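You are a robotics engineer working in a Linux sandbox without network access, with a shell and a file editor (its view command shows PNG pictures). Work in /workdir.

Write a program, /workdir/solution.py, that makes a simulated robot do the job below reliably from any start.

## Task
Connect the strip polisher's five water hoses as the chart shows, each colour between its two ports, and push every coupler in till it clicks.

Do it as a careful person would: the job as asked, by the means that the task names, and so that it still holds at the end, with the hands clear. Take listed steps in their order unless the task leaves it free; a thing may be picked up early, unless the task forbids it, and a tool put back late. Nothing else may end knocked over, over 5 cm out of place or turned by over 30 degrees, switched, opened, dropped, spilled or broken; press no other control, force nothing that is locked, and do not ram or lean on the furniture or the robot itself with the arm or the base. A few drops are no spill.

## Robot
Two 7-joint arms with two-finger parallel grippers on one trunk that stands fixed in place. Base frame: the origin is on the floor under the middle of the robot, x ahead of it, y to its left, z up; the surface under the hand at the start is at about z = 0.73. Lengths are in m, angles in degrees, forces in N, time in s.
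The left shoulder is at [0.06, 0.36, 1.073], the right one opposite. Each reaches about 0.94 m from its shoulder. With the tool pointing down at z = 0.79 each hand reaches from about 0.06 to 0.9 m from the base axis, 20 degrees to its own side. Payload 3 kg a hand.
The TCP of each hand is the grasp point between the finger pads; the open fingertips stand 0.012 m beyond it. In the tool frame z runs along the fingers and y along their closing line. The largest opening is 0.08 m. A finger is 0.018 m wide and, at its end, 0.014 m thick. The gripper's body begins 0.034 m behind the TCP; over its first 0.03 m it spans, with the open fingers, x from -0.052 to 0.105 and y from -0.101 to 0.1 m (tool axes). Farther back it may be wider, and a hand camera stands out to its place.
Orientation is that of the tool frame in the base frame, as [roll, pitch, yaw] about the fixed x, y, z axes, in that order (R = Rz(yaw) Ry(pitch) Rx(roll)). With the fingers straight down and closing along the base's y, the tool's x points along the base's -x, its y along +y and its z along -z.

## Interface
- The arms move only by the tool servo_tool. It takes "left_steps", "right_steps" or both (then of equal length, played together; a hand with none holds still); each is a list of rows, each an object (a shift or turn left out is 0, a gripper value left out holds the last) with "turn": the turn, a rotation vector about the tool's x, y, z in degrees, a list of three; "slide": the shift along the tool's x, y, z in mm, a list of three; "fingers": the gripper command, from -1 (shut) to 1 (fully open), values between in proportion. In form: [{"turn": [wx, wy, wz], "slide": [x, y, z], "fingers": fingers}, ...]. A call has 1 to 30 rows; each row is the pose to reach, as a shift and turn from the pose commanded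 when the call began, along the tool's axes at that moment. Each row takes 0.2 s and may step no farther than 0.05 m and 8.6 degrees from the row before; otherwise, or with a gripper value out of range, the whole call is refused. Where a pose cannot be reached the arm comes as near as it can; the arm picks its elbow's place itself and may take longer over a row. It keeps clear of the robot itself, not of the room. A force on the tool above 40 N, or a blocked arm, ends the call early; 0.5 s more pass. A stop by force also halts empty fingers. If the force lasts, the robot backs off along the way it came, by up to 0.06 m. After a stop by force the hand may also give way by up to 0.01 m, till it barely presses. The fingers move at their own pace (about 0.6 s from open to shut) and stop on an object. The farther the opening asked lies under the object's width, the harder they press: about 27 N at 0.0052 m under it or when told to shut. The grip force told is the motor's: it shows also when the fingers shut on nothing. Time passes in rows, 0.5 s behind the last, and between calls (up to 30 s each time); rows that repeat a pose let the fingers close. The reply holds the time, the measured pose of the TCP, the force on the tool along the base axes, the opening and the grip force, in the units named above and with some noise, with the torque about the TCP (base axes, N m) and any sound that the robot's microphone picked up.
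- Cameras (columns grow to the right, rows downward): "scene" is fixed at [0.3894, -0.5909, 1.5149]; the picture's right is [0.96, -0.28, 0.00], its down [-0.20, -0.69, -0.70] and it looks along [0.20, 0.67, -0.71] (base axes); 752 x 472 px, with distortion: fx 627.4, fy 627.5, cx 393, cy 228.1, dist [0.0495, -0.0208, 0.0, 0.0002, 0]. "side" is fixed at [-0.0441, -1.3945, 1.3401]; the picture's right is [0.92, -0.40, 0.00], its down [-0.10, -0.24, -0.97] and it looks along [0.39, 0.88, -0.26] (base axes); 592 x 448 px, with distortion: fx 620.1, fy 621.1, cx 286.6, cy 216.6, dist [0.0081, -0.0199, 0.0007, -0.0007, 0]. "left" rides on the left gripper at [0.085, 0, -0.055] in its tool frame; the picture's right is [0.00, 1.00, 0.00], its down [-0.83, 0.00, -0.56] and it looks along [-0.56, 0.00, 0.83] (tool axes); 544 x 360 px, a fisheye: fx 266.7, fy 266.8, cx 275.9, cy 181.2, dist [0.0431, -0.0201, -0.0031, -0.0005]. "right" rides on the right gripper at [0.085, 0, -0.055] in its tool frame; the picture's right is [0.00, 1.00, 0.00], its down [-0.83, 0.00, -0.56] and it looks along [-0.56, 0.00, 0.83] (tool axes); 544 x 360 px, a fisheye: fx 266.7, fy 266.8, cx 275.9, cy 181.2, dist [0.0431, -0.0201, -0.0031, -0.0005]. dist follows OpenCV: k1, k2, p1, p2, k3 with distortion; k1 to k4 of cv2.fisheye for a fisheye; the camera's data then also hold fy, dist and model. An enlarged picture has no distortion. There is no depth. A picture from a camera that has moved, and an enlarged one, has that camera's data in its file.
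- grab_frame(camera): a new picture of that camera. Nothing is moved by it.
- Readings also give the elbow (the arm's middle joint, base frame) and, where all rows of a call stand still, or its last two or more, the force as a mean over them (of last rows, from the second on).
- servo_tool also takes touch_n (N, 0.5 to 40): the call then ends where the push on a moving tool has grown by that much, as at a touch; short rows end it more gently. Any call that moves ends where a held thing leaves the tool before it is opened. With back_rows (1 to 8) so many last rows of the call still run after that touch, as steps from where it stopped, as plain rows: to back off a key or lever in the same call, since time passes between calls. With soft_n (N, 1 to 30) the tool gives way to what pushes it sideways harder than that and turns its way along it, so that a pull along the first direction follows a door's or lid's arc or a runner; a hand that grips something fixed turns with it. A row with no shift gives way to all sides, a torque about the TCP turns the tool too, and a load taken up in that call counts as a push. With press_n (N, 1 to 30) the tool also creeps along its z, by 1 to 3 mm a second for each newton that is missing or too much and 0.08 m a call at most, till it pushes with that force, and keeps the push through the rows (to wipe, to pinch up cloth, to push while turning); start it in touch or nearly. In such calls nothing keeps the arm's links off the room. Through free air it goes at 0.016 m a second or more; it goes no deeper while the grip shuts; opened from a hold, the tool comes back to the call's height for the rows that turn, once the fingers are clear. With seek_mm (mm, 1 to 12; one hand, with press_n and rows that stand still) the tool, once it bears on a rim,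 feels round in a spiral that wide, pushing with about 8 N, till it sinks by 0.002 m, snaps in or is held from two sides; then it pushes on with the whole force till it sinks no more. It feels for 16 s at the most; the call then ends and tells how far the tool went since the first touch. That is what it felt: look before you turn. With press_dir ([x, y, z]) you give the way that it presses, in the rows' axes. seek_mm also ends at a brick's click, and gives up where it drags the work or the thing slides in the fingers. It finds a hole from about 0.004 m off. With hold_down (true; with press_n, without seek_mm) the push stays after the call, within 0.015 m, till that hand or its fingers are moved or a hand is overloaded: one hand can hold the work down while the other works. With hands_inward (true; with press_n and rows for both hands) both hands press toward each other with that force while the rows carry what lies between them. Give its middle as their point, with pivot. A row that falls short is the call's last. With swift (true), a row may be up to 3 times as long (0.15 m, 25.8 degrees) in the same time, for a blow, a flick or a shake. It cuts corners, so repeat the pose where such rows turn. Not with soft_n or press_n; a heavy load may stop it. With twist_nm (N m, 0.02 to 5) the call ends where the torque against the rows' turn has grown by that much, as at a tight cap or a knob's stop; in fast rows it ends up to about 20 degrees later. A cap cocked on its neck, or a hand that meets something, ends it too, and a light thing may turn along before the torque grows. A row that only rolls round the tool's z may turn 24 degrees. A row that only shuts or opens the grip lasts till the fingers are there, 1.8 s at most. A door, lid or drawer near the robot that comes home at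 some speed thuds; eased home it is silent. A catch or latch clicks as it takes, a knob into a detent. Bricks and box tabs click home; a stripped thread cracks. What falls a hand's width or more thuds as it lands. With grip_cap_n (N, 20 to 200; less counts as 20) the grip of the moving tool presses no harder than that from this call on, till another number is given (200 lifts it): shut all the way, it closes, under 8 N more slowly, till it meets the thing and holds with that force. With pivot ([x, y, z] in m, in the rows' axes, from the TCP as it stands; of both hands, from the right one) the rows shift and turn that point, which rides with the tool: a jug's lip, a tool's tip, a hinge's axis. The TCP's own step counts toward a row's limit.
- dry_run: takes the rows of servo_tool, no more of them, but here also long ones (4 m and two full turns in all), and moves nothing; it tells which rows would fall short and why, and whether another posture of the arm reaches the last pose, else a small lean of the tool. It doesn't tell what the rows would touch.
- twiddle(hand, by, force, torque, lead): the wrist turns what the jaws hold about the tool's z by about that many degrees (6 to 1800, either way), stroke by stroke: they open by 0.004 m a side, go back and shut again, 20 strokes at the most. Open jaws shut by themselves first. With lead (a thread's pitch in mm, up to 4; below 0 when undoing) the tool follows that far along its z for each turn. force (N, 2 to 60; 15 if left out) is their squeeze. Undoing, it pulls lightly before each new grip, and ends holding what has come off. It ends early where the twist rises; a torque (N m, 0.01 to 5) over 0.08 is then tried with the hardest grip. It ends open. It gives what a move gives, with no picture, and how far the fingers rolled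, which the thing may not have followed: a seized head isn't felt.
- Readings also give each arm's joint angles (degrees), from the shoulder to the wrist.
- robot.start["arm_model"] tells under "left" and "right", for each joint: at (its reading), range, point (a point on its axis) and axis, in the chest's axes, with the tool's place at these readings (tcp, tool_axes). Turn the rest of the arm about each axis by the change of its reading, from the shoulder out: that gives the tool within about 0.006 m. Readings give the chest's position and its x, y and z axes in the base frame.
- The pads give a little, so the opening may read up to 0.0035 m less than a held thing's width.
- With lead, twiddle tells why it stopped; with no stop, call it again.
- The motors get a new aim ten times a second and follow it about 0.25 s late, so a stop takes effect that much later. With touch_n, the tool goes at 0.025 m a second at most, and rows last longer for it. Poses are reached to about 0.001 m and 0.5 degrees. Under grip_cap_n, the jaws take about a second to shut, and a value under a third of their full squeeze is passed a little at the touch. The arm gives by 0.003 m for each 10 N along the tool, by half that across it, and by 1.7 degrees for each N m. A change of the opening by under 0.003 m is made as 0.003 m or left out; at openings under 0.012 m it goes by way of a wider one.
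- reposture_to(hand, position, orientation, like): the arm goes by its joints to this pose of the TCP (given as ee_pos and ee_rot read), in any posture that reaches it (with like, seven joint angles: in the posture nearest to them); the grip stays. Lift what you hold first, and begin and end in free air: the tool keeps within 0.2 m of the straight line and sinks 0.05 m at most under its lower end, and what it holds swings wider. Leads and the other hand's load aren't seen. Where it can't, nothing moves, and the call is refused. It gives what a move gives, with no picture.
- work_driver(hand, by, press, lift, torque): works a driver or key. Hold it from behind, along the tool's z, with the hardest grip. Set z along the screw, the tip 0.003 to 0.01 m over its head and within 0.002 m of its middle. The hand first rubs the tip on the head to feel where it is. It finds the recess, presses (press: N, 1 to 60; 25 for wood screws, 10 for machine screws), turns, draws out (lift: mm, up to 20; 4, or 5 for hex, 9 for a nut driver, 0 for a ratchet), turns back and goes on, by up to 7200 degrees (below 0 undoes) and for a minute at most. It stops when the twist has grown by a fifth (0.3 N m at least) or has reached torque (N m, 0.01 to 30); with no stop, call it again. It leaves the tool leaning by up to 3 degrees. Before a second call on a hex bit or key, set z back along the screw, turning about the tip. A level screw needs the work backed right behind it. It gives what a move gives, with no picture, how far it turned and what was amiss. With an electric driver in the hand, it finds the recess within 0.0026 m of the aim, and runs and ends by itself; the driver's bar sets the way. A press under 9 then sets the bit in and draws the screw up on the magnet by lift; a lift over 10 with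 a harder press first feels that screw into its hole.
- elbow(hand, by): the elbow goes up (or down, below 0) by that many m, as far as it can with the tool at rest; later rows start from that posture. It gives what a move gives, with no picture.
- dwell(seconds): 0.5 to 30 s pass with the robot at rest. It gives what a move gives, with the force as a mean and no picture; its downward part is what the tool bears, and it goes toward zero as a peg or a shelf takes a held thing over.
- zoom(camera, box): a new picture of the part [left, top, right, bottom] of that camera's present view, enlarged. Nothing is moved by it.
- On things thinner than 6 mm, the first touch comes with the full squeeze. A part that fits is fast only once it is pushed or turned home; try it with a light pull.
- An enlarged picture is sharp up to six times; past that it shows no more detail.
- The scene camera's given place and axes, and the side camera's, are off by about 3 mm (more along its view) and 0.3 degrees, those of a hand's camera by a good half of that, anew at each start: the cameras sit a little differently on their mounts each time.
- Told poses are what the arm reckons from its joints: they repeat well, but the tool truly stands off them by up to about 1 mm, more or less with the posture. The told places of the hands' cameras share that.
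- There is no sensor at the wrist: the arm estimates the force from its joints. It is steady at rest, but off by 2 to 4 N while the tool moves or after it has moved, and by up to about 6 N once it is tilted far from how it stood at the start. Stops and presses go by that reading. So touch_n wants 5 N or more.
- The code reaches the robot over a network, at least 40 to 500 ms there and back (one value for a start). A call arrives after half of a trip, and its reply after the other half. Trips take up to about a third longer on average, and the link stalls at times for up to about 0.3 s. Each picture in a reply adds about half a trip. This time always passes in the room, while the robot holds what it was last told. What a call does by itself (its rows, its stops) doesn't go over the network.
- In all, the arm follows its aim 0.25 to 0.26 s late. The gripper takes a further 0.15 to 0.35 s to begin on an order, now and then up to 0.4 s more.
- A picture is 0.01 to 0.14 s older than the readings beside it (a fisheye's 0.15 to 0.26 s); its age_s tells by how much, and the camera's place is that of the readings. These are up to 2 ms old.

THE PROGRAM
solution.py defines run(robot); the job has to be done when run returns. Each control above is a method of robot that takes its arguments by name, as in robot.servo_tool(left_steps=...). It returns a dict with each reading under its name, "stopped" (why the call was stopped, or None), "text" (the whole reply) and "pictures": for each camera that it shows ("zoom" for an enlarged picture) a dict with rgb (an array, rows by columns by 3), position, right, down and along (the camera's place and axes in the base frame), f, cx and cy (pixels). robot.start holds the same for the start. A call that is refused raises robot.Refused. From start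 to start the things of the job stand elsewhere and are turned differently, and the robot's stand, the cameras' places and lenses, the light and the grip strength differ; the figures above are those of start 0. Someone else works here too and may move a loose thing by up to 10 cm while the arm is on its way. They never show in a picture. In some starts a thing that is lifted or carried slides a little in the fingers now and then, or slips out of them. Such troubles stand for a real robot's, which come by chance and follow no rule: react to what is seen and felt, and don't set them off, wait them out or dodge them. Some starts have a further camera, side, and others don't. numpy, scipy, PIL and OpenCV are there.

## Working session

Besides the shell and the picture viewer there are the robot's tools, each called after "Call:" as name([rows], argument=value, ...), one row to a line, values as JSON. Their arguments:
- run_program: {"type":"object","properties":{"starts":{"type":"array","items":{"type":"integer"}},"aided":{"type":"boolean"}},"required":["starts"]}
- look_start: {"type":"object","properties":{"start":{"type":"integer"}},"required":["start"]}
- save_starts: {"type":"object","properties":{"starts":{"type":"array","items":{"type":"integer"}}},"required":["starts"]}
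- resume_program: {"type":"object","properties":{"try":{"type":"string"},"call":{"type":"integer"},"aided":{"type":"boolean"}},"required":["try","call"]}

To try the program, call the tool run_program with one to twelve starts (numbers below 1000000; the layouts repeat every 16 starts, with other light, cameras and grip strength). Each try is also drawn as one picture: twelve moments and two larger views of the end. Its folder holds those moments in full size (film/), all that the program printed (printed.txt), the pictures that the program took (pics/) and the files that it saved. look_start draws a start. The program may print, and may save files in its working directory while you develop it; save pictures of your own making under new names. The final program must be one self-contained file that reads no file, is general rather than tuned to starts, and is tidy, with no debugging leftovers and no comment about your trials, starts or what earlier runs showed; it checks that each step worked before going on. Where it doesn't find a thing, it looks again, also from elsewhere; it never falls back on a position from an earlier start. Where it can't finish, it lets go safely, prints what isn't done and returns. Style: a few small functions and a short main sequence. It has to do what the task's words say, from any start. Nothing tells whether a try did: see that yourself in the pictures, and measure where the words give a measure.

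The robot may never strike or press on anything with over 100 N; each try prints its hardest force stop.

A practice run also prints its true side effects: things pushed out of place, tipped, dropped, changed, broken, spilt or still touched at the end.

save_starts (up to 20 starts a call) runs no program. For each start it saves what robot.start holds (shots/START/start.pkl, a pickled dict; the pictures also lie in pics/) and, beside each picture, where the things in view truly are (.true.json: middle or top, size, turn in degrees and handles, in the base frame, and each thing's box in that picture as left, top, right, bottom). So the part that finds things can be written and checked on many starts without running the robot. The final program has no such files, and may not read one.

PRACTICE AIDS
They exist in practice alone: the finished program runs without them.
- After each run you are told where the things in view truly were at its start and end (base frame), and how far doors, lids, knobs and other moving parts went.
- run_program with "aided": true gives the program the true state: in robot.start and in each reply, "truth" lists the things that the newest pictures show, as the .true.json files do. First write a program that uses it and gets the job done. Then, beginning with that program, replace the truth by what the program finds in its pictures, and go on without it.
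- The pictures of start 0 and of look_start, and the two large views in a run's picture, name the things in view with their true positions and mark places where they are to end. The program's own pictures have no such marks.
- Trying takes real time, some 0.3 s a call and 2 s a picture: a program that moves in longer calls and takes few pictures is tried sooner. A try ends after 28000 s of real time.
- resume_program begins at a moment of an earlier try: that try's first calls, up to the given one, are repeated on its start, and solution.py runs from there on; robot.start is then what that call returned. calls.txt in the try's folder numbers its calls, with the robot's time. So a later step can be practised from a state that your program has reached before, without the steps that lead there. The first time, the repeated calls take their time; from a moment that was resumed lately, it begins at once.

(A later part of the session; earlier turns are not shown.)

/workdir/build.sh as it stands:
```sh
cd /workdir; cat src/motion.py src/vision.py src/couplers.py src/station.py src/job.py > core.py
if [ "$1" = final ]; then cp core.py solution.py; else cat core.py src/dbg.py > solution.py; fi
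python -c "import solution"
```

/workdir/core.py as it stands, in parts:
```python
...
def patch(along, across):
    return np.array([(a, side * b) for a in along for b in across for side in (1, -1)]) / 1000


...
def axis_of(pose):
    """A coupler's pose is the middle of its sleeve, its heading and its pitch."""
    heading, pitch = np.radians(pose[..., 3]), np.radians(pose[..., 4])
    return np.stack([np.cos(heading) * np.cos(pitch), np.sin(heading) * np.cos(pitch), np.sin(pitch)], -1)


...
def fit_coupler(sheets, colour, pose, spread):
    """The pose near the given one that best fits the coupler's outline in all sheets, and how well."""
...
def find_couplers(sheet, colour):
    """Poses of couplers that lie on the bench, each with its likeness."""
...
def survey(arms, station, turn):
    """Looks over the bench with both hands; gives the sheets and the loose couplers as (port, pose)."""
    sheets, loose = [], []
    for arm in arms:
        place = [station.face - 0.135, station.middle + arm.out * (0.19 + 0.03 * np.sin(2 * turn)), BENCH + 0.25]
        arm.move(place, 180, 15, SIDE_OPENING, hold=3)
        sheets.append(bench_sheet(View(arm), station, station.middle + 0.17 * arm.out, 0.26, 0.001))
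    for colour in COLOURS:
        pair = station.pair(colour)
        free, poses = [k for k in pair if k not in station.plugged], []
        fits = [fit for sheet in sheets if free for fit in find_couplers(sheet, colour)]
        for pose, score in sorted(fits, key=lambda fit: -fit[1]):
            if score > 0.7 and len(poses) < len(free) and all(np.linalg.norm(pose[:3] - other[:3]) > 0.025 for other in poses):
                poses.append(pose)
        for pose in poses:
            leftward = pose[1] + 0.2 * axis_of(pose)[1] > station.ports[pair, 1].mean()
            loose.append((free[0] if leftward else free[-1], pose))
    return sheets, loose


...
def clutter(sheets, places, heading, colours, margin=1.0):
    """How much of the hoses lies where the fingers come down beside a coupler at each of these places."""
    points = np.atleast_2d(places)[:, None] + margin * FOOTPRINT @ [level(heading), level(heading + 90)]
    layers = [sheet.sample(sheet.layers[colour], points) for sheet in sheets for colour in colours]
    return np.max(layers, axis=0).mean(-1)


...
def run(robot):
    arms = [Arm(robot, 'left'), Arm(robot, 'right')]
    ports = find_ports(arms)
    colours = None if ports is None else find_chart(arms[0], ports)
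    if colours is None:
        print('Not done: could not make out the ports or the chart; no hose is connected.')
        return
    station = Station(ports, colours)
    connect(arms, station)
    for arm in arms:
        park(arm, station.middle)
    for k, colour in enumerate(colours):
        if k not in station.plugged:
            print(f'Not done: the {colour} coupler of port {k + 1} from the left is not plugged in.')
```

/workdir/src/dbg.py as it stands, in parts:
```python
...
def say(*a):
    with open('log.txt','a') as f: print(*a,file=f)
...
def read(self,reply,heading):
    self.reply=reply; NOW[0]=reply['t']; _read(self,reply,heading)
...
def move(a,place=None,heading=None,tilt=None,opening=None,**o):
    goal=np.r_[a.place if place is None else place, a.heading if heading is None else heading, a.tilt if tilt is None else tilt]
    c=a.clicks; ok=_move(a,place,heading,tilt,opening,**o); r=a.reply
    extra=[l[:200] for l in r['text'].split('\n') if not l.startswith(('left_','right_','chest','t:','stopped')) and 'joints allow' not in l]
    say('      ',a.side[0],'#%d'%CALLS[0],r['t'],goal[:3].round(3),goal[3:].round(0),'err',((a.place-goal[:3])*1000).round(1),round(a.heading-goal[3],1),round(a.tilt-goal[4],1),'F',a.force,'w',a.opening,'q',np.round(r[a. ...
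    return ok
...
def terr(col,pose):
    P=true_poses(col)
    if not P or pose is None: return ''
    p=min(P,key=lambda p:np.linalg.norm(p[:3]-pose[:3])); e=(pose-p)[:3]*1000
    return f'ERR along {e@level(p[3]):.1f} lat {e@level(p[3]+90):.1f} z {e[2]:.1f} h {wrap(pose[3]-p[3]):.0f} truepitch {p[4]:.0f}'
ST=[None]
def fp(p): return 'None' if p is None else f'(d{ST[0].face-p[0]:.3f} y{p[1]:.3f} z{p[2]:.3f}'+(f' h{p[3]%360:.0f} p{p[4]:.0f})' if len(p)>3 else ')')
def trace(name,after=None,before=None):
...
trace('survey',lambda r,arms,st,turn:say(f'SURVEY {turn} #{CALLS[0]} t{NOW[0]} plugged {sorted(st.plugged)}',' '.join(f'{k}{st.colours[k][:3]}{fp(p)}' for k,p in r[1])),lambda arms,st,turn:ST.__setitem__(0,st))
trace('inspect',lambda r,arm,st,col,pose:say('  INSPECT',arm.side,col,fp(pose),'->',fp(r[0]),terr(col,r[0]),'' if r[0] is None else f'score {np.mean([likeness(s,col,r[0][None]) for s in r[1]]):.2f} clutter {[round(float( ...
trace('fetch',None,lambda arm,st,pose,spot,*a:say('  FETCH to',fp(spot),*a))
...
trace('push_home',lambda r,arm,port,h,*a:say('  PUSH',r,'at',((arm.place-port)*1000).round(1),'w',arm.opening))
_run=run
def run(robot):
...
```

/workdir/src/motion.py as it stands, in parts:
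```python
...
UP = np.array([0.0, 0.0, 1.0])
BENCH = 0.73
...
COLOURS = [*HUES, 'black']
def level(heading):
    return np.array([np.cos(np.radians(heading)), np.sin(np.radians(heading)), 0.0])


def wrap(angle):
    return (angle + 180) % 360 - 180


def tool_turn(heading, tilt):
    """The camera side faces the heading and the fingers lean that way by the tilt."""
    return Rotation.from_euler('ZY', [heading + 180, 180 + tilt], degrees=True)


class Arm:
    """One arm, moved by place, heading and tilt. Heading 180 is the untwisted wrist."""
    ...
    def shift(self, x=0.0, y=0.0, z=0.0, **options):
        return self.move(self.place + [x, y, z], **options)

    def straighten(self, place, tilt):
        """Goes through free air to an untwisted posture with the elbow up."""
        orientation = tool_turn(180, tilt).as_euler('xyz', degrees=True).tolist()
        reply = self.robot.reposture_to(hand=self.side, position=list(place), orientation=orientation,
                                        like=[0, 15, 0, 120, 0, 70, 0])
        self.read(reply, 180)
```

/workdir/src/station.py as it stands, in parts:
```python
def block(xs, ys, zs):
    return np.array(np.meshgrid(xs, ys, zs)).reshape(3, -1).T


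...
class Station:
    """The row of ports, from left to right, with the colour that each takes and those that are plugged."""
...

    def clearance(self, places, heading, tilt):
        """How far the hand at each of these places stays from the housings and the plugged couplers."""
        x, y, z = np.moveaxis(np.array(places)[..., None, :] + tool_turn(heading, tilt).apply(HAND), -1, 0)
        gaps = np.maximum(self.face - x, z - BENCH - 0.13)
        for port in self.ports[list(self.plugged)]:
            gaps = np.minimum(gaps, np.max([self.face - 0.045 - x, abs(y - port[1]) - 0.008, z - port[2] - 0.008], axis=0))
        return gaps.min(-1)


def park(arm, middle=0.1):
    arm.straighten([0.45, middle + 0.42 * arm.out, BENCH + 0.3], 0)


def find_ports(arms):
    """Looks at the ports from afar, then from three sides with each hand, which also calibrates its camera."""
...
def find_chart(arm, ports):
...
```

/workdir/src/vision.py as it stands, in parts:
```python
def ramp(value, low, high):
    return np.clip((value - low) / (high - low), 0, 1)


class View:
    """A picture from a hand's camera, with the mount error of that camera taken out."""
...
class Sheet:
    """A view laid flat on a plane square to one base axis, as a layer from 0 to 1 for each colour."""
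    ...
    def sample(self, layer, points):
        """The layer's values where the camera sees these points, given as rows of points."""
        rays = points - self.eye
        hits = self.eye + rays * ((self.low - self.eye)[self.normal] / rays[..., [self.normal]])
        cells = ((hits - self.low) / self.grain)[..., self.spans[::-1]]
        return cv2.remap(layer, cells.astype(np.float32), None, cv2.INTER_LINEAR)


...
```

View /workdir/tmp/a.png

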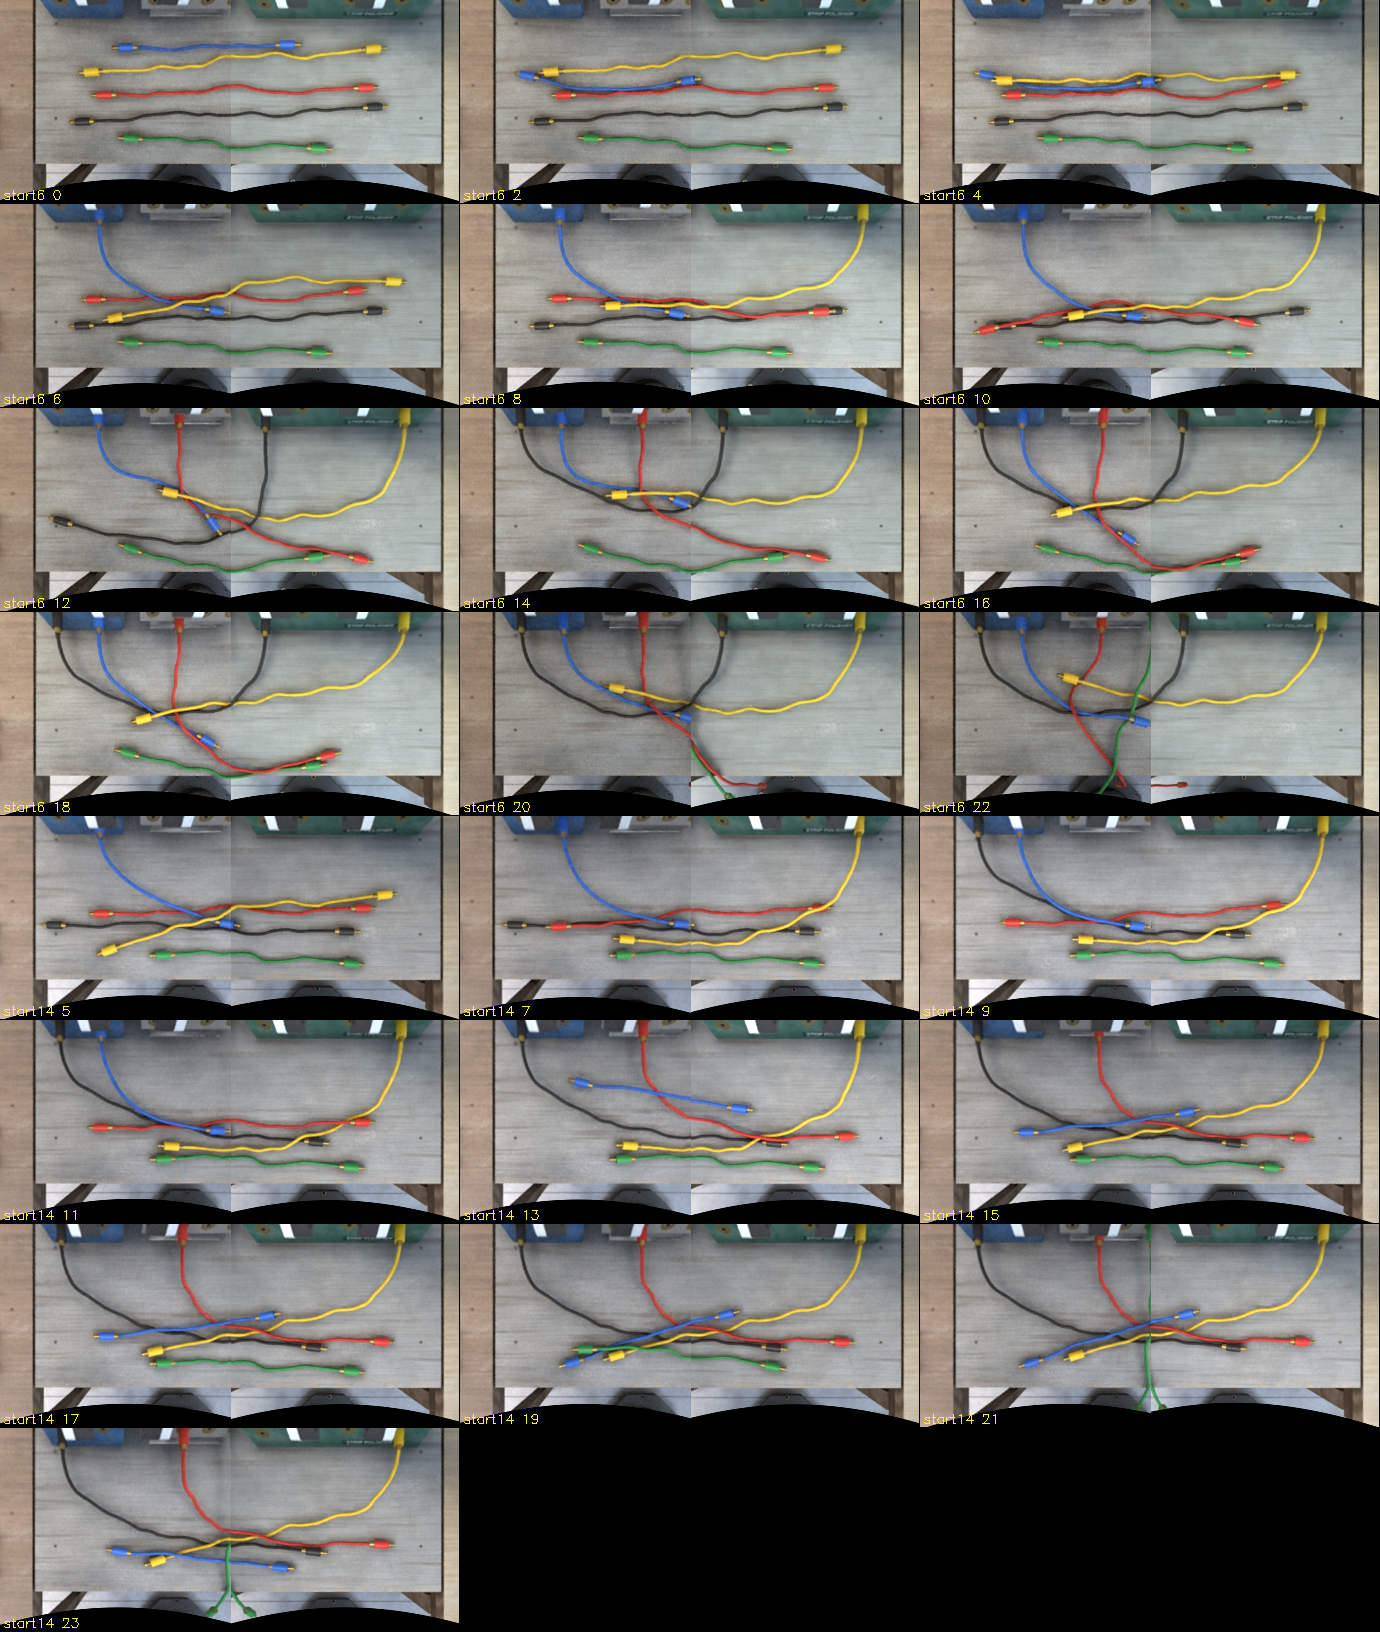

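```bash
cd /workdir; cat > src/job.py <<'E'


SIDE_TILT, SIDE_OPENING, END_OPENING = 35, 0.024, 0.036
FOOTPRINT = patch(np.linspace(-14, 6, 6), np.linspace(14, 26, 5))
RESTING, CARRY, OVERHEAD = BENCH + 0.008, BENCH + 0.09, BENCH + 0.18
DEPTH, ROUNDS = 0.29, 26


def survey(arms, station, turn):
    """Looks over the bench with both hands; gives the sheets and the loose couplers as (port, pose)."""
    sheets, loose = [], []
    for arm in arms:
        arm.move(lookout(arm, station) + [0, 0.03 * np.sin(2 * turn), 0], 180, 15, SIDE_OPENING, hold=3)
        middle = station.middle + 0.18 * arm.out
        sheets.append(Sheet(View(arm), [station.face - DEPTH - 0.03, middle - 0.27, RESTING],
                            [station.face - 0.005, middle + 0.27, RESTING], 0.001))
    for colour in COLOURS:
        pair, free, poses = station.pair(colour), station.free(colour), []
        fits = [fit for sheet in sheets if free for fit in find_couplers(sheet, colour)]
        for pose, score in sorted(fits, key=lambda fit: -fit[1]):
            if score > 0.75 and len(poses) < len(free) and all(np.linalg.norm(pose[:3] - other[:3]) > 0.025 for other in poses):
                poses.append(pose)
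        for pose in poses:
            leftward = pose[1] + 0.2 * axis_of(pose)[1] > station.ports[pair, 1].mean()
            loose.append((free[0] if leftward else free[-1], pose))
    return sheets, loose


def lookout(arm, station):
    return np.array([station.face - 0.135, station.middle + 0.19 * arm.out, BENCH + 0.25])


def inspect(arm, colour, pose):
    """Looks closely from two sides; gives the coupler's pose, or None."""
    sheets, middle = [], np.r_[pose[:2], RESTING]
    for side in (1, -1):
        arm.move(np.r_[(middle + 0.045 * side * level(pose[3] % 180 + 90))[:2], OVERHEAD], 180, 10, SIDE_OPENING, hold=3)
        sheets.append(Sheet(View(arm, [176, 45, 376, 245]), middle - [0.07, 0.07, 0], middle + [0.07, 0.07, 0], 0.0005))
    fits = [fit_coupler(sheets, colour, pose + [0, 0, up, flip, 0], [0.004, 0.004, 0.005, 6, 8])
            for up in (-0.012, 0, 0.015) for flip in (0, 180)]
    pose, score = max(fits, key=lambda fit: fit[1])
    pose[4] *= ramp(abs(pose[2] - RESTING), 0.001, 0.005)
    SC[0] = score
    return pose if score > 0.9 else None
SC=[0]


def clutter(sheets, places, heading, colours, margin):
    """How much of the hoses lies where the fingers come down beside a coupler at each of these places."""
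    points = places[:, None] + margin * FOOTPRINT @ [level(heading), level(heading + 90)]
    return np.max([sheet.sample(sheet.layers[colour], points) for sheet in sheets for colour in colours], axis=0).mean(-1)


def room_for(station, places, heading):
    return station.clearance(places - 0.0055 * level(heading) + 0.008 * UP, heading, SIDE_TILT)


def free_spot(station, sheets, colour, pose, tries):
    """The nearest place on the bench where the coupler could be taken by its sides, without straining its hose."""
    spots = block(station.face - np.arange(0.08, DEPTH - 0.05, 0.004), pose[1] + np.arange(-0.12, 0.121, 0.004), [RESTING])
    others, way = [other for other in COLOURS if other != colour], spots - pose[:3]
    cost = np.linalg.norm(way, axis=1) + 0.7 * np.maximum(-way @ level(pose[3]), 0)
    cost += 0.2 * sum(clutter(sheets, spots, pose[3], others, margin) for margin in (0.4, 1.0, 1.4))
    limits = [0.022 + 0.008 * tries - room_for(station, spots, pose[3]), abs(spots[:, 1] - station.middle) - 0.38]
    for port in station.ports[[k for k in station.pair(colour) if k in station.plugged]]:
        limits.append(np.linalg.norm(spots - port, axis=1) - np.linalg.norm(pose[:3] - port) - 0.005)
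    return spots[np.argmin(cost + 10 * np.maximum(limits, 0).sum(0))]


def reach_down(arm, place, heading, tilt, opening, inward):
    """Brings the open fingers to the place along a direction; gives how far short of it they met something."""
    above = place - 0.05 * inward
    if not (arm.move([*above[:2], OVERHEAD], heading, tilt, opening) and arm.move(above, step=0.025)
            and arm.move(place - 0.022 * inward, step=0.01)):
        return np.inf
    arm.move(place + 0.003 * inward, touch_n=6)
    arm.move(arm.place - 0.0007 * inward)
    return (place - arm.place) @ inward


def let_go(arm, opening):
    arm.move(opening=opening, hold=2)
    arm.move(arm.place - arm.turn.apply([0, 0, 0.025]) + 0.03 * UP, step=0.02)


def take_by_ends(arm, station, pose):
    """Pinches the two ends of the sleeve, which needs no room beside it."""
    heading = 180 + wrap(2 * (pose[3] - 90)) / 2
    for tilt in (-10, -20, -27, -32, -37):
        inward = tool_turn(heading, tilt).apply([0, 0, 1])
        if station.clearance(pose[:3] - 0.017 * inward, heading, tilt) > 0.006:
            return (reach_down(arm, pose[:3] - 0.0165 * inward, heading, tilt, END_OPENING, inward) < 0.006
                    and arm.move(opening=0, hold=3) and 0.024 < arm.opening < 0.031)
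    return False


def fetch(arm, station, pose, spot):
    """Sets a coupler down at the spot."""
    if take_by_ends(arm, station, pose):
        way = spot - pose[:3]
        goal = arm.place + way
        if arm.move(arm.place + 0.1 * way + 0.025 * UP, step=0.01) and arm.move(goal + 0.025 * UP, step=0.012):
            arm.move(goal - 0.003 * UP, touch_n=5)
    let_go(arm, END_OPENING + 0.004)


def holds(arm):
    return 0.0125 < arm.opening < 0.0175


def take_by_sides(arm, pose, heading):
    """Grips the sleeve across; gives how far its axis lies under the grasp point, or None."""
    axis = axis_of(pose)
    upward = np.cross(axis, level(heading + 90))
    short = reach_down(arm, pose[:3] - 0.0055 * axis + 0.0075 * upward, heading, SIDE_TILT + pose[4], SIDE_OPENING, -upward)
    if short < 0.0085 and arm.move(opening=0, hold=3) and holds(arm):
        return 0.0075 + short
    return None


def push_home(arm, aim, heading):
    """Feels the held coupler into the port that lies ahead of the aim; tells whether it clicked."""
    clicks = arm.clicks
    if not (arm.move(aim + [-0.05, 0, 0], heading, SIDE_TILT, step=0.012) and holds(arm)):
        return False
    arm.move(aim + [-0.018, 0, 0], touch_n=6)
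    for way in ({'press_n': 25, 'seek_mm': 8}, {'press_n': 30, 'soft_n': 2, 'hold': 8}, {'press_n': 25, 'seek_mm': 12}):
        if arm.clicks == clicks and holds(arm):
            arm.move(press_dir=arm.turn.inv().apply([1, 0, 0]).tolist(), **way)
    return arm.clicks > clicks


def plug(arm, station, k, pose, spot):
    """Carries a coupler to port k and pushes it home, or else lays it at the spot; tells whether it got a grip."""
    port, side = station.ports[k], station.side_of(k)
    final = 180 - 180 * side
    heading = final + side * ((side * pose[3] + 60) % 360 - 60)
    depth = take_by_sides(arm, pose, heading)
    if depth is not None:
        front, sideways = np.array([station.face - 0.125, port[1], CARRY]), np.clip(heading, final - 90, final + 90)
        if (arm.move([*(arm.place + 0.15 * (front - arm.place))[:2], CARRY - 0.02], step=0.015)
                and arm.move(front, sideways, SIDE_TILT, step=0.02) and arm.move(front + [0.05, 0, 0], final)
                and push_home(arm, port + depth * UP, final)):
            station.plugged.add(k)
            arm.shift(x=-0.001)
        elif holds(arm):
            arm.shift(x=-0.03, step=0.01)
            arm.move(front, sideways, step=0.015)
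            arm.move(spot + 0.045 * UP, step=0.015)
            arm.move(spot + 0.006 * UP, touch_n=6)
    let_go(arm, SIDE_OPENING + 0.002)
    return depth is not None


def find_overhang(sheets, station, colour):
    """Place and heading of a hose where it runs out over the front edge of the bench, or None."""
    for sheet in sheets:
        strip = abs(station.face - DEPTH + 0.03 - sheet.points[..., 0]) < 0.022
        count, labels = cv2.connectedComponents(((sheet.layers[colour] > 0.5) & strip).astype(np.uint8))
        for points in (sheet.points[labels == label] for label in range(1, count)):
            if np.ptp(points[:, 0]) > 0.04 and abs(points[:, 1].mean() - sheet.eye[1]) < 0.23:
                slope = np.polyfit(points[:, 0], points[:, 1], 1)[0]
                return np.r_[points.mean(0), 180 + np.degrees(np.arctan(slope)), 0]
    return None


def haul(arm, station, k, pose):
    """Pinches a hose near the front edge and swings its end back onto the bench."""
    side, place = station.side_of(k), np.r_[pose[:2], BENCH + 0.0125]
    anchor = station.ports[[j for j in station.pair(station.colours[k]) if j != k][0]]
    if reach_down(arm, place, pose[3], 0, 0.03, -UP) < 0.006 and arm.move(opening=0, hold=3) and arm.opening > 0.003:
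        goal = np.r_[anchor[:2] + np.linalg.norm((place - anchor)[:2]) * np.array([-0.62, 0.66 * side]), place[2]]
        if arm.move(place + [0.03, 0, 0.08], step=0.015) and arm.move(goal + 0.08 * UP, 180 - 95 * side, step=0.015):
            arm.move(goal + 0.025 * UP, step=0.015)
            arm.move(goal, touch_n=5)
    let_go(arm, 0.03)


def withdraw(arm, station):
    arm.move([*arm.place[:2], OVERHEAD])
    arm.move([station.face - 0.17, arm.place[1], OVERHEAD + 0.02], np.clip(arm.heading, 90, 270))
    arm.straighten(lookout(arm, station), 15)


def work_on(arm, station, sheets, k, pose, tries):
    """Plugs the coupler if it can be taken by its sides, and else moves it to where it can."""
    colour = station.colours[k]
    pose = inspect(arm, colour, pose)
    if pose is None:
        return
    spot = free_spot(station, sheets, colour, pose, tries)
    if room_for(station, pose[:3], pose[3]) > 0.005:
        if plug(arm, station, k, pose, spot):
            return
        arm.move([*arm.place[:2], OVERHEAD])
        pose = inspect(arm, colour, pose)
    if pose is not None:
        fetch(arm, station, pose, spot)


def urgency(station, loose, tries, k, pose):
    """A begun hose comes first, then the one nearest to the ports, by the end that pulls it rather than pushes it."""
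    colour = station.colours[k]
    ends = [end for j, end in loose if station.colours[j] == colour]
    pull = sum(np.linalg.norm((station.ports[k] - end[:3])[:2]) - np.linalg.norm(pose[:3] - end[:3]) for end in ends if end is not pose)
    nearest = max(end[0] for end in ends + [pose])
    return nearest + 0.3 * (len(station.free(colour)) == 1) + 0.1 * pull - 0.01 * tries[k] ** 2


def connect(arms, station):
    tries = np.zeros(len(station.ports), int)
    for turn in range(ROUNDS):
        if len(station.plugged) == len(station.ports):
            return
        sheets, loose = survey(arms, station, turn)
        jobs = [(urgency(station, loose, tries, k, pose), k, pose, False) for k, pose in loose]
        for colour in COLOURS:
            pose = find_overhang(sheets, station, colour)
            if pose is not None and len(station.free(colour)) == 1:
                k = station.free(colour)[0]
                jobs.append((station.face + 0.1 - 0.01 * tries[k] ** 2, k, pose, True))
        if jobs:
            _, k, pose, overhangs = max(jobs, key=lambda job: job[0])
            arm, idle = arms if station.ports[k, 1] > station.middle else arms[::-1]
            park(idle, station.middle)
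            if overhangs:
                haul(arm, station, k, pose)
            else:
                work_on(arm, station, sheets, k, pose, tries[k])
            withdraw(arm, station)
            tries[k] += 1


def run(robot):
    arms = [Arm(robot, 'left'), Arm(robot, 'right')]
    ports = find_ports(arms)
    colours = None if ports is None else find_chart(arms[0], ports)
    if colours is None:
        print('Not done: could not make out the ports or the chart; no hose is connected.')
        return
    station = Station(ports, colours)
    connect(arms, station)
    for arm in arms:
        park(arm, station.middle)
    for k, colour in enumerate(colours):
        if k not in station.plugged:
            print(f'Not done: {colour}, port {k}.')
E
python - <<'E'
s=open('/workdir/src/station.py').read()
s=s.replace('''    def clearance(''','''    def free(self, colour):
        return [k for k in self.pair(colour) if k not in self.plugged]

    def side_of(self, k):
        """1 for the left port of its hose, -1 for the right one."""
        return 1 if k == self.pair(self.colours[k])[0] else -1

    def clearance(''')
open('/workdir/src/station.py','w').write(s)
s=open('/workdir/src/dbg.py').read()
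a=s.index("trace('inspect'"); b=s.index("_run=run")
s=s[:a]+'''trace('inspect',lambda r,arm,col,pose:say('  I',arm.side[0],col,fp(r) if r is not None else 'NONE at'+fp(pose),f's{SC[0]:.2f}','' if r is None else f'room {room_for(ST[0],r[:3],r[3]):.3f}',terr(col,r)))
trace('fetch',None,lambda arm,st,pose,spot,*a:say('  FETCH',fp(spot),*a))
trace('haul',None,lambda arm,st,k,pose:say('  HAUL',st.colours[k],fp(pose)))
trace('take_by_ends',lambda r,arm,st,p:say('  ENDS',r,'w',arm.opening,'dz',round((arm.place[2]-p[2])*1000,1),'tilt',round(arm.tilt)))
trace('take_by_sides',lambda r,arm,pose,h:say('  SIDES',r and round(r*1000,1),'w',arm.opening,'z',arm.place[2]))
trace('push_home',lambda r,arm,aim,h,*a:say('  PUSH',r,((arm.place-aim)*1000).round(0),'w',arm.opening))
'''+s[b:]
s=s.replace("return f'ERR along {e@level(p[3]):.1f} lat {e@level(p[3]+90):.1f} z {e[2]:.1f} h {wrap(pose[3]-p[3]):.0f} truepitch {p[4]:.0f}'","return f'ERR along {e@level(p[3]):.1f} lat {e@level(p[3]+90):.1f} z {e[2]:.1f} h {wrap(pose[3]-p[3]):.0f} truepitch {p[4]:.0f}' if np.abs(e).max()>2.5 or abs(wrap(pose[3]-p[3]))>6 else ''")
open('/workdir/src/dbg.py','w').write(s)
E
cat > lg.sh <<'E'
for r in "$@"; do echo "== $r"; grep -v '^       \|^PORTS\|^CHART' /workdir/runs/$r/log.txt | sed -E 's/^(SURVEY [0-9]+ #[0-9]+).*plugged (\[[^]]*\]).*/\1 \2/; s/ p-?0\)/)/g; s/ z0\.73[6-9]//g; s/([ dyz-])0\./\1./g; s/True/ok/g' | awk '{ if ($1=="SURVEY") printf "\n%s %s",$2,$3; else printf " |%s",$0 } END {print ""}' | sed -E 's/ +/ /g' | cut -c1-330; done
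E
sh build.sh
```

```text
(no output)
```

Call:
run_program(starts=[0,3,6,14], aided=true)

```text
start 0: the program ran to its end; ended at 1032 s after 588 calls; force stops 1, the hardest at 40 N; side effects: none; picture: runs/011_start0/film.png
truly, at the start (base frame, m): blue hose middle [0.618, 0.231, 0.734]; blue coupler middle [0.613, 0.388, 0.738], turned -5.0 degrees; blue coupler middle [0.623, 0.074, 0.738], turned -4.0 degrees; yellow hose middle [0.587, 0.096, 0.735]; yellow coupler middle [0.574, 0.368, 0.738], turned 7.0 degrees; yellow coupler middle [0.577, -0.176, 0.738], turned 19.0 degrees; red hose middle [0.587, 0.036, 0.734]; red coupler middle [0.554, 0.286, 0.738], turned 0.0 degrees; red coupler middle [0.627, -0.213, 0.738], turned 6.0 degrees; black hose middle [0.509, 0.159, 0.734]; black coupler middle [0.539, 0.44, 0.738], turned -7.0 degrees; black coupler middle [0.479, -0.123, 0.738], turned -8.0 degrees; green hose middle [0.428, 0.065, 0.734]; green coupler middle [0.42, 0.247, 0.738], turned -2.0 degrees; green coupler middle [0.438, -0.117, 0.738], turned -3.0 degrees
truly, at the end (base frame, m): blue hose middle [0.581, 0.344, 0.774]; blue coupler middle [0.666, 0.387, 0.782], turned -71.0 degrees; blue coupler middle [0.666, 0.296, 0.782], turned -90.0 degrees; yellow hose middle [0.571, 0.01, 0.763]; yellow coupler middle [0.666, 0.208, 0.782], turned -86.0 degrees; yellow coupler middle [0.666, -0.165, 0.782], turned 49.0 degrees; red hose middle [0.575, 0.101, 0.759]; red coupler middle [0.666, 0.251, 0.782], turned 50.0 degrees; red coupler middle [0.665, -0.079, 0.781], turned -122.0 degrees; black hose middle [0.509, 0.267, 0.745]; black coupler middle [0.666, 0.454, 0.782], turned -167.0 degrees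; black coupler middle [0.477, -0.002, 0.738], turned -176.0 degrees; green hose middle [0.574, 0.082, 0.77]; green coupler middle [0.666, 0.164, 0.782], turned 62.0 degrees; green coupler middle [0.666, 0.005, 0.782], turned -123.0 degrees; slotted rail middle [0.433, 0.72, 0.742], turned -89.0 degrees
Not done: black, port 6.
END 1031.8 9

start 3: the program ran to its end; ended at 1096 s after 626 calls; force stops 5, the hardest at 45 N; side effects: none; picture: runs/011_start3/film.png
truly, at the start (base frame, m): blue hose middle [0.632, 0.234, 0.734]; blue coupler middle [0.618, 0.39, 0.738], turned -2.0 degrees; blue coupler middle [0.646, 0.077, 0.738], turned -1.0 degrees; yellow hose middle [0.575, 0.2, 0.734]; yellow coupler middle [0.569, 0.472, 0.738], turned -5.0 degrees; yellow coupler middle [0.58, -0.073, 0.738], turned -5.0 degrees; red hose middle [0.526, 0.23, 0.734]; red coupler middle [0.528, 0.482, 0.738], turned -4.0 degrees; red coupler middle [0.522, -0.023, 0.738], turned -3.0 degrees; black hose middle [0.463, 0.281, 0.734]; black coupler middle [0.45, 0.563, 0.738], turned -3.0 degrees; black coupler middle [0.475, -0.002, 0.738], turned -2.0 degrees; green hose middle [0.444, 0.11, 0.734]; green coupler middle [0.423, 0.291, 0.738], turned 2.0 degrees; green coupler middle [0.468, -0.071, 0.738], turned 1.0 degrees
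truly, at the end (base frame, m): blue hose middle [0.609, 0.384, 0.792]; blue coupler middle [0.631, 0.46, 0.745], turned -168.0 degrees; blue coupler middle [0.664, 0.396, 0.781], turned -102.0 degrees; yellow hose middle [0.564, 0.122, 0.756]; yellow coupler middle [0.666, 0.308, 0.782], turned -81.0 degrees; yellow coupler middle [0.666, -0.065, 0.782], turned -137.0 degrees; red hose middle [0.565, 0.189, 0.763]; red coupler middle [0.665, 0.352, 0.782], turned -89.0 degrees; red coupler middle [0.666, 0.02, 0.782], turned -91.0 degrees; black hose middle [0.507, 0.366, 0.744]; black coupler middle [0.666, 0.554, 0.782], turned 23.0 degrees; black coupler middle [0.443, 0.097, 0.738], turned -179.0 degrees; green hose middle [0.574, 0.183, 0.77]; green coupler middle [0.666, 0.264, 0.782], turned -11.0 degrees; green coupler middle [0.666, 0.105, 0.782], turned -120.0 degrees; slotted rail middle [0.433, 0.82, 0.742], turned -89.0 degrees
Not done: black, port 6.
END 1095.7 9

start 6: the program ran to its end; ended at 857 s after 447 calls; force stops 3, the hardest at 40 N; side effects: none; picture: runs/011_start6/film.png
truly, at the start (base frame, m): blue hose middle [0.622, 0.192, 0.734]; blue coupler middle [0.619, 0.349, 0.738], turned -6.0 degrees; blue coupler middle [0.624, 0.034, 0.738], turned -5.0 degrees; yellow hose middle [0.595, 0.143, 0.734]; yellow coupler middle [0.572, 0.414, 0.738], turned -2.0 degrees; yellow coupler middle [0.616, -0.129, 0.738], turned -1.0 degrees; red hose middle [0.536, 0.137, 0.734]; red coupler middle [0.528, 0.39, 0.738], turned -1.0 degrees; red coupler middle [0.542, -0.115, 0.738], turned 0.0 degrees; black hose middle [0.491, 0.15, 0.734]; black coupler middle [0.476, 0.432, 0.738], turned -3.0 degrees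; black coupler middle [0.505, -0.133, 0.738], turned -2.0 degrees; green hose middle [0.433, 0.156, 0.734]; green coupler middle [0.444, 0.338, 0.738], turned -8.0 degrees; green coupler middle [0.425, -0.026, 0.738], turned -9.0 degrees
truly, at the end (base frame, m): blue hose middle [0.582, 0.341, 0.774]; blue coupler middle [0.666, 0.386, 0.782], turned 74.0 degrees; blue coupler middle [0.666, 0.296, 0.782], turned 80.0 degrees; yellow hose middle [0.566, 0.021, 0.753]; yellow coupler middle [0.666, 0.208, 0.782], turned 69.0 degrees; yellow coupler middle [0.666, -0.164, 0.782], turned 161.0 degrees; red hose middle [0.567, 0.085, 0.759]; red coupler middle [0.666, 0.252, 0.782], turned 37.0 degrees; red coupler middle [0.667, -0.08, 0.782], turned -103.0 degrees; black hose middle [0.558, 0.259, 0.755]; black coupler middle [0.666, 0.454, 0.782], turned -4.0 degrees; black coupler middle [0.666, 0.068, 0.772], turned 0.0 degrees; green hose middle [0.574, 0.082, 0.771]; green coupler middle [0.666, 0.164, 0.782], turned -94.0 degrees; green coupler middle [0.666, 0.005, 0.782], turned 166.0 degrees; slotted rail middle [0.433, 0.72, 0.742], turned -89.0 degrees
END 856.7 10

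start 14: the program ran to its end; ended at 866 s after 456 calls; force stops 3, the hardest at 46 N; side effects: none; picture: runs/011_start14/film.png
truly, at the start (base frame, m): blue hose middle [0.674, 0.266, 0.734]; blue coupler middle [0.673, 0.423, 0.738], turned -7.0 degrees; blue coupler middle [0.675, 0.108, 0.738], turned -6.0 degrees; yellow hose middle [0.627, 0.071, 0.734]; yellow coupler middle [0.616, 0.343, 0.738], turned -5.0 degrees; yellow coupler middle [0.635, -0.202, 0.738], turned -4.0 degrees; red hose middle [0.579, 0.142, 0.734]; red coupler middle [0.573, 0.394, 0.738], turned -2.0 degrees; red coupler middle [0.583, -0.111, 0.738], turned -1.0 degrees; black hose middle [0.545, 0.202, 0.734]; black coupler middle [0.551, 0.485, 0.738], turned -7.0 degrees; black coupler middle [0.539, -0.08, 0.738], turned -6.0 degrees; green hose middle [0.491, 0.095, 0.734]; green coupler middle [0.509, 0.277, 0.738], turned -10.0 degrees; green coupler middle [0.477, -0.087, 0.738], turned -11.0 degrees
truly, at the end (base frame, m): blue hose middle [0.631, 0.345, 0.774]; blue coupler middle [0.716, 0.386, 0.782], turned -33.0 degrees; blue coupler middle [0.716, 0.296, 0.782], turned -90.0 degrees; yellow hose middle [0.614, 0.022, 0.753]; yellow coupler middle [0.716, 0.208, 0.782], turned -19.0 degrees; yellow coupler middle [0.716, -0.164, 0.782], turned -158.0 degrees; red hose middle [0.571, 0.083, 0.747]; red coupler middle [0.597, 0.294, 0.738], turned -38.0 degrees; red coupler middle [0.713, -0.079, 0.782], turned -106.0 degrees; black hose middle [0.607, 0.26, 0.756]; black coupler middle [0.716, 0.454, 0.782], turned -28.0 degrees; black coupler middle [0.716, 0.068, 0.772], turned -130.0 degrees; green hose middle [0.623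, 0.082, 0.772]; green coupler middle [0.716, 0.164, 0.782], turned 81.0 degrees; green coupler middle [0.716, 0.005, 0.782], turned -57.0 degrees; slotted rail middle [0.483, 0.72, 0.742], turned -89.0 degrees
END 865.5 10
```

```bash
cd /workdir; sh lg.sh 011_start0 011_start3 011_start6 011_start14
```

```text
== 011_start0

0 #24 | I l red (d.124 y.282 h90) s1.48 room .023 | SIDES 13.4 w .0151 z .7504 | PUSH ok [-19. 1. -.] w .0151
1 #51 | I r red (d.052 y-.164 h291) s1.45 room -.038 | FETCH (d.148 y-.144) | ENDS ok w .0268 dz 17.9 tilt -10
2 #74 | I r red (d.148 y-.146 h284) s1.46 room .053 | SIDES 9.3 w .0155 z .7463 | PUSH ok [-18. 2. -1.] w .0155
3 #101 | I l blue (d.066 y.384 h92) s1.46 room -.037 | FETCH (d.144 y.392) | ENDS ok w .0268 dz 16.1 tilt -10
4 #124 | I l blue (d.137 y.393 h93) s1.46 room .032 | SIDES 13.2 w .0151 z .7504 | PUSH ok [-20. 1. .] w .0151
5 #151 | I l blue (d.123 y.155 h283) s1.26 room .017 | SIDES 14.8 w .0149 z .7538
6 #172 | I l blue (d.123 y.156 h280) s1.32 room .018 | SIDES 14.5 w .0155 z .753
7 #194 | I l blue (d.128 y.158 h274) s1.19 room .016 | SIDES 13.8 w .0157 z .7511 | THUD 350.0
8 #216 | I l blue (d.127 y.158 h275) s1.27 room .016 | SIDES 13.7 w .0158 z .7509 | THUD 383.2
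9 #238 | I l blue (d.128 y.166 h283) s1.12 room .016 | SIDES None w .023 z .7552 | I l blue (d.123 y.164 h280) s1.29 room .016 | FETCH (d.204 y.226) | ENDS ok w .027 dz 18.9 tilt -10
10 #272 | I l blue (d.126 y.166 h281) s1.28 room .016 | SIDES 13.7 w .0151 z .7503 | THUD 471.5
11 #294 | I r yellow (d.150 y-.100 z.740 h252 p-2) s1.47 room .005 | SIDES 5.4 w .0155 z .7457 | PUSH ok [-18. 1. 2.] w .0155
12 #321 | I l yellow (d.079 y.289 h77) s1.48 room -.017 | FETCH (d.204 y.253) | ENDS ok w .0268 dz 16.5 tilt -20
13 #344 | I l yellow (d.219 y.260 h104) s1.47 room .057 | SIDES 7.5 w .016 z .7459 | PUSH ok [-22. 1. -.] w .0158
14 #371 | I l black (d.145 y.454 h86) s1.32 room .015 | SIDES 9.2 w .0155 z .746 | PUSH ok [-20. . -.] w .0155
15 #398 | HAUL black (d.261 y.519 h180)
16 #409 | HAUL black (d.264 y.520 h178)
17 #420 | HAUL black (d.261 y.521 h181)
18 #431 | HAUL black (d.261 y.519 h180)
19 #442 | HAUL black (d.265 y.520 h177)
20 #453 | HAUL black (d.261 y.521 h179)
21 #464 | I l blue (d.171 y.171 h266) s1.46 room .020 | SIDES 7.5 w .0164 z .7449 | PUSH ok [-19. 1. -1.] w .0162
22 #491 | I l green (d.257 y.243 h93) s1.47 room .108 | SIDES 9.7 w .0153 z .7456 | PUSH ok [-22. 1. -.] w .0153
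23 #518 | I r green (d.262 y-.055 h245) s1.46 room .093 | SIDES 9.8 w .0155 z .7459 | PUSH False [-23. 1. .] w .0155
24 #550 | I r green (d.226 y-.081 h257 p-1) s1.46 room .065 | SIDES 6.7 w .0158 z .7457 | PUSH ok [-18. 1. -2.] w .0155
25 #579 | HAUL black (d.263 y.520 h179) |END 1031.8 [0, 1, 2, 3, 4, 5, 7, 8, 9]
== 011_start3

0 #24 | I l blue (d.060 y.388 h95) s1.49 room -.047 | FETCH (d.152 y.428) | ENDS ok w .027 dz 17.3 tilt -10
1 #47 | I l blue (d.144 y.429 h99) s1.49 room .032 | SIDES 13.1 w .0152 z .7515 | PUSH ok [-15. . 1.] w .0152
2 #75 | I l blue (d.098 y.260 z.742 h291 p-2) s1.46 room .009 | SIDES 9.1 w .0163 z .7516 | PUSH ok [-18. -. 1.] w .016
3 #102 | I r yellow (d.099 y-.069 h271) s1.48 room -.002 | FETCH (d.124 y-.077) | ENDS ok w .027 dz 16.4 tilt -10
4 #125 | I r yellow (d.123 y-.076 h270) s1.47 room .022 | SIDES 7.8 w .0155 z .7461 | PUSH ok [-20. -1. 1.] w .0155
5 #152 | I l yellow (d.108 y.389 h79) s1.35 room .011 | SIDES 8.0 w .0155 z .746 | PUSH ok [-19. . 1.] w .0155
6 #179 | I r red (d.173 y-.008 h264) s1.48 room .049 | SIDES None w .0235 z .7589 | I r red (d.173 y-.008 h264) s1.48 room .049 | FETCH (d.160 y-.020) | ENDS ok w .027 dz 17.1 tilt -10
7 #214 | I l red (d.155 y.479 h89) s1.49 room .012 | SIDES 8.6 w .0155 z .7463 | PUSH ok [-20. 1. 1.] w .0155
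8 #241 | I r red (d.180 y.178 h309) s1.42 room .064 | SIDES 7.1 w .0155 z .746 | PUSH ok [-19. -. 1.] w .0155
9 #268 | I l black (d.227 y.571 h93) s1.31 room .077 | SIDES 9.5 w .0155 z .7463 | PUSH ok [-20. . .] w .0155
10 #295 | I r black (d.205 y.100 z.735 h273 p1) s1.33 room .087 ERR along -.2 lat 1.0 z -2.6 h 0 truepitch 0 | SIDES 10.7 w .0155 z .746
11 #321 | I r black (d.196 y.091 h271 p1) s1.31 room .076 | SIDES 10.5 w .0155 z .7462
12 #347 | I r black (d.195 y.088 h268) s1.32 room .069 | SIDES 10.0 w .0155 z .7462
13 #373 | I r black (d.196 y.087 h267) s1.33 room .064 | SIDES 9.7 w .0155 z .7463
14 #399 | I r black (d.195 y.087 h266) s1.31 room .063 | SIDES 10.3 w .0155 z .7463
15 #425 | I r black (d.197 y.087 h266) s1.32 room .063 | SIDES 9.7 w .0155 z .7452
16 #451 | I l green (d.273 y.285 h106) s1.48 room .110 | SIDES 8.9 w .0155 z .7469 | THUD 829.0 | PUSH ok [-19. -. .] w .0155
17 #478 | I r green (d.250 y.038 h248) s1.48 room .083 | SIDES 7.4 w .0155 z .7459 | PUSH ok [-20. . 1.] w .0152
18 #505 | I r black (d.195 y.086 h265) s1.31 room .043 | SIDES 9.8 w .0155 z .7463
19 #531 | HAUL black (d.263 y.620 h179)
20 #542 | HAUL black (d.264 y.620 h178)
21 #553 | HAUL black (d.261 y.619 h179)
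22 #564 | HAUL black (d.260 y-.160 h180)
23 #580 | I r black (d.224 y.096 h262) s1.33 room .068 | SIDES 9.9 w .0155 z .7459
24 #606 | HAUL black (d.265 y.619 h178)
25 #617 | HAUL black (d.260 y.620 h178) |END 1095.7 [0, 1, 2, 3, 4, 5, 7, 8, 9]
== 011_start6

0 #24 | I l blue (d.059 y.346 h91) s1.47 room -.043 | FETCH (d.148 y.346) | ENDS ok w .0268 dz 17.8 tilt -10
1 #47 | I r yellow (d.062 y-.127 h275) s1.45 room -.038 | FETCH (d.124 y-.135) | ENDS ok w .0268 dz 16.6 tilt -10
2 #70 | I l blue (d.145 y.348 h98) s1.48 room .034 | SIDES 11.9 w .0156 z .7512 | PUSH ok [-16. 1. 2.] w .015
3 #97 | I l blue (d.127 y.160 h293) s1.41 room .039 | SIDES 12.3 w .0153 z .7512 | PUSH ok [-18. . -.] w .0151
4 #124 | I r yellow (d.126 y-.137 h267) s1.38 room .022 | SIDES 8.3 w .0154 z .7462 | PUSH ok [-16. 1. .] w .0154
5 #152 | I l yellow (d.101 y.287 h77) s1.34 room .005 | SIDES 8.4 w .0153 z .7466 | PUSH ok [-19. 1. 1.] w .0153
6 #179 | I r red (d.141 y-.088 h271) s1.42 room .040 | SIDES None w .0181 z .746 | I r red (d.145 y-.088 h269) s1.46 room .044 | FETCH (d.132 y-.088) | ENDS ok w .0268 dz 16.2 tilt -10
7 #215 | I l red (d.162 y.411 h91) s1.48 room .015 | SIDES 9.2 w .0153 z .7469 | PUSH ok [-20. 1. -.] w .0151
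8 #242 | I r red (d.155 y-.152 h280) s1.43 room .033 | SIDES None w .0238 z .7568 | I r red (d.156 y-.152 h280) s1.43 room .033 | FETCH (d.168 y-.152) | ENDS ok w .0268 dz 17.0 tilt -10
9 #277 | I r red (d.162 y-.150 h279) s1.45 room .033 | SIDES None w .0238 z .7587 | I r red (d.162 y-.150 h279) s1.44 room .033 | FETCH (d.188 y-.114) | ENDS ok w .0268 dz 16.9 tilt -10
10 #312 | I r red (d.188 y-.116 z.755 h278 p3) s1.46 room .065 | SIDES 5.2 w .0154 z .7594 | PUSH ok [-18. 1. 1.] w .0154
11 #339 | I l black (d.201 y.428 h93) s1.32 room .051 | SIDES 9.4 w .0154 z .7456 | PUSH ok [-17. 1. -2.] w .0154
12 #368 | I r black (d.193 y-.004 h274) s1.29 room .086 | SIDES 9.5 w .0154 z .7462 | PUSH ok [-18. 1. -1.] w .0153
13 #395 | I r green (d.253 y-.024 h267) s1.45 room .103 | SIDES 8.3 w .0154 z .7462 | PUSH ok [-18. . -.] w .0154
14 #422 | I l green (d.259 y.223 h115) s1.47 room .090 | SIDES 8.0 w .0154 z .7461 | PUSH ok [-20. 1. .] w .0154 |END 856.7 [0, 1, 2, 3, 4, 5, 6, 7, 8, 9]
== 011_start14

0 #24 | I l blue (d.054 y.421 h90) s1.44 room -.047 | FETCH (d.124 y.441) | ENDS ok w .0267 dz 17.6 tilt -10
1 #47 | I l blue (d.063 y.140 h292) s1.42 room -.026 | FETCH (d.148 y.096) | ENDS ok w .0267 dz 18.6 tilt -10
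2 #70 | I r yellow (d.093 y-.199 h272) s1.46 room -.007 | FETCH (d.124 y-.207) | ENDS ok w .0267 dz 17.1 tilt -10
3 #93 | I l yellow (d.111 y.332 h92) s1.47 room .007 | SIDES 8.8 w .0153 z .7462 | PUSH ok [-19. . .] w .0153
4 #120 | I r yellow (d.114 y-.245 h277) s1.45 room .015 | SIDES 8.8 w .0153 z .7461 | PUSH ok [-19. . .] w .0153
5 #147 | I l blue (d.135 y.403 h80) s1.44 room .038 | SIDES None w .0231 z .762 | I l blue (d.135 y.403 h79) s1.45 room .038 | FETCH (d.132 y.431) | ENDS False w .0 dz 20.7 tilt -10
6 #179 | I r red (d.147 y-.108 h270) s1.47 room .046 | SIDES 13.3 w .015 z .7516 | PUSH ok [-19. . 1.] w .0147
7 #206 | I l red (d.156 y.319 h78) s1.46 room .029 | SIDES 13.4 w .015 z .7511 | PUSH ok [-18. . .] w .015
8 #233 | I l blue (d.157 y.108 h264) s1.43 room .025 | SIDES None w .0231 z .7557 | I l blue (d.158 y.108 h264) s1.42 room .026 | FETCH (d.144 y.104) | ENDS ok w .0267 dz 17.1 tilt -10
9 #268 | I l blue (d.125 y.414 h88) s1.45 room .024 | SIDES 8.3 w .0153 z .746 | PUSH ok [-19. . 1.] w .0153
10 #295 | I l blue (d.120 y.141 z.750 h274 p-5) s1.44 room .014 | SIDES 4.2 w .0159 z .7554
11 #321 | I l blue (d.183 y.191 h265) s1.40 room .030 | SIDES 12.1 w .0156 z .7511 | PUSH ok [-19. 1. 1.] w .0156
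12 #348 | I l black (d.176 y.481 z.735 h92) s1.30 room .028 ERR along -.5 lat -.6 z -2.6 h 2 truepitch 0 | SIDES 10.1 w .0153 z .7454 | PUSH ok [-20. . -1.] w .0153
13 #375 | I r black (d.190 y-.015 h270) s1.29 room .068 | SIDES 9.6 w .0153 z .7462 | PUSH ok [-19. 1. -1.] w .0153
14 #402 | I l green (d.219 y.275 h83) s1.46 room .075 | SIDES 9.8 w .0153 z .7458 | PUSH ok [-19. -1. -1.] w .0153
15 #429 | I r green (d.276 y-.043 h239) s1.47 room .105 | SIDES 8.0 w .0153 z .7456 | PUSH ok [-20. -. 1.] w .0153 |END 865.5 [0, 1, 2, 3, 4, 5, 6, 7, 8, 9]
```

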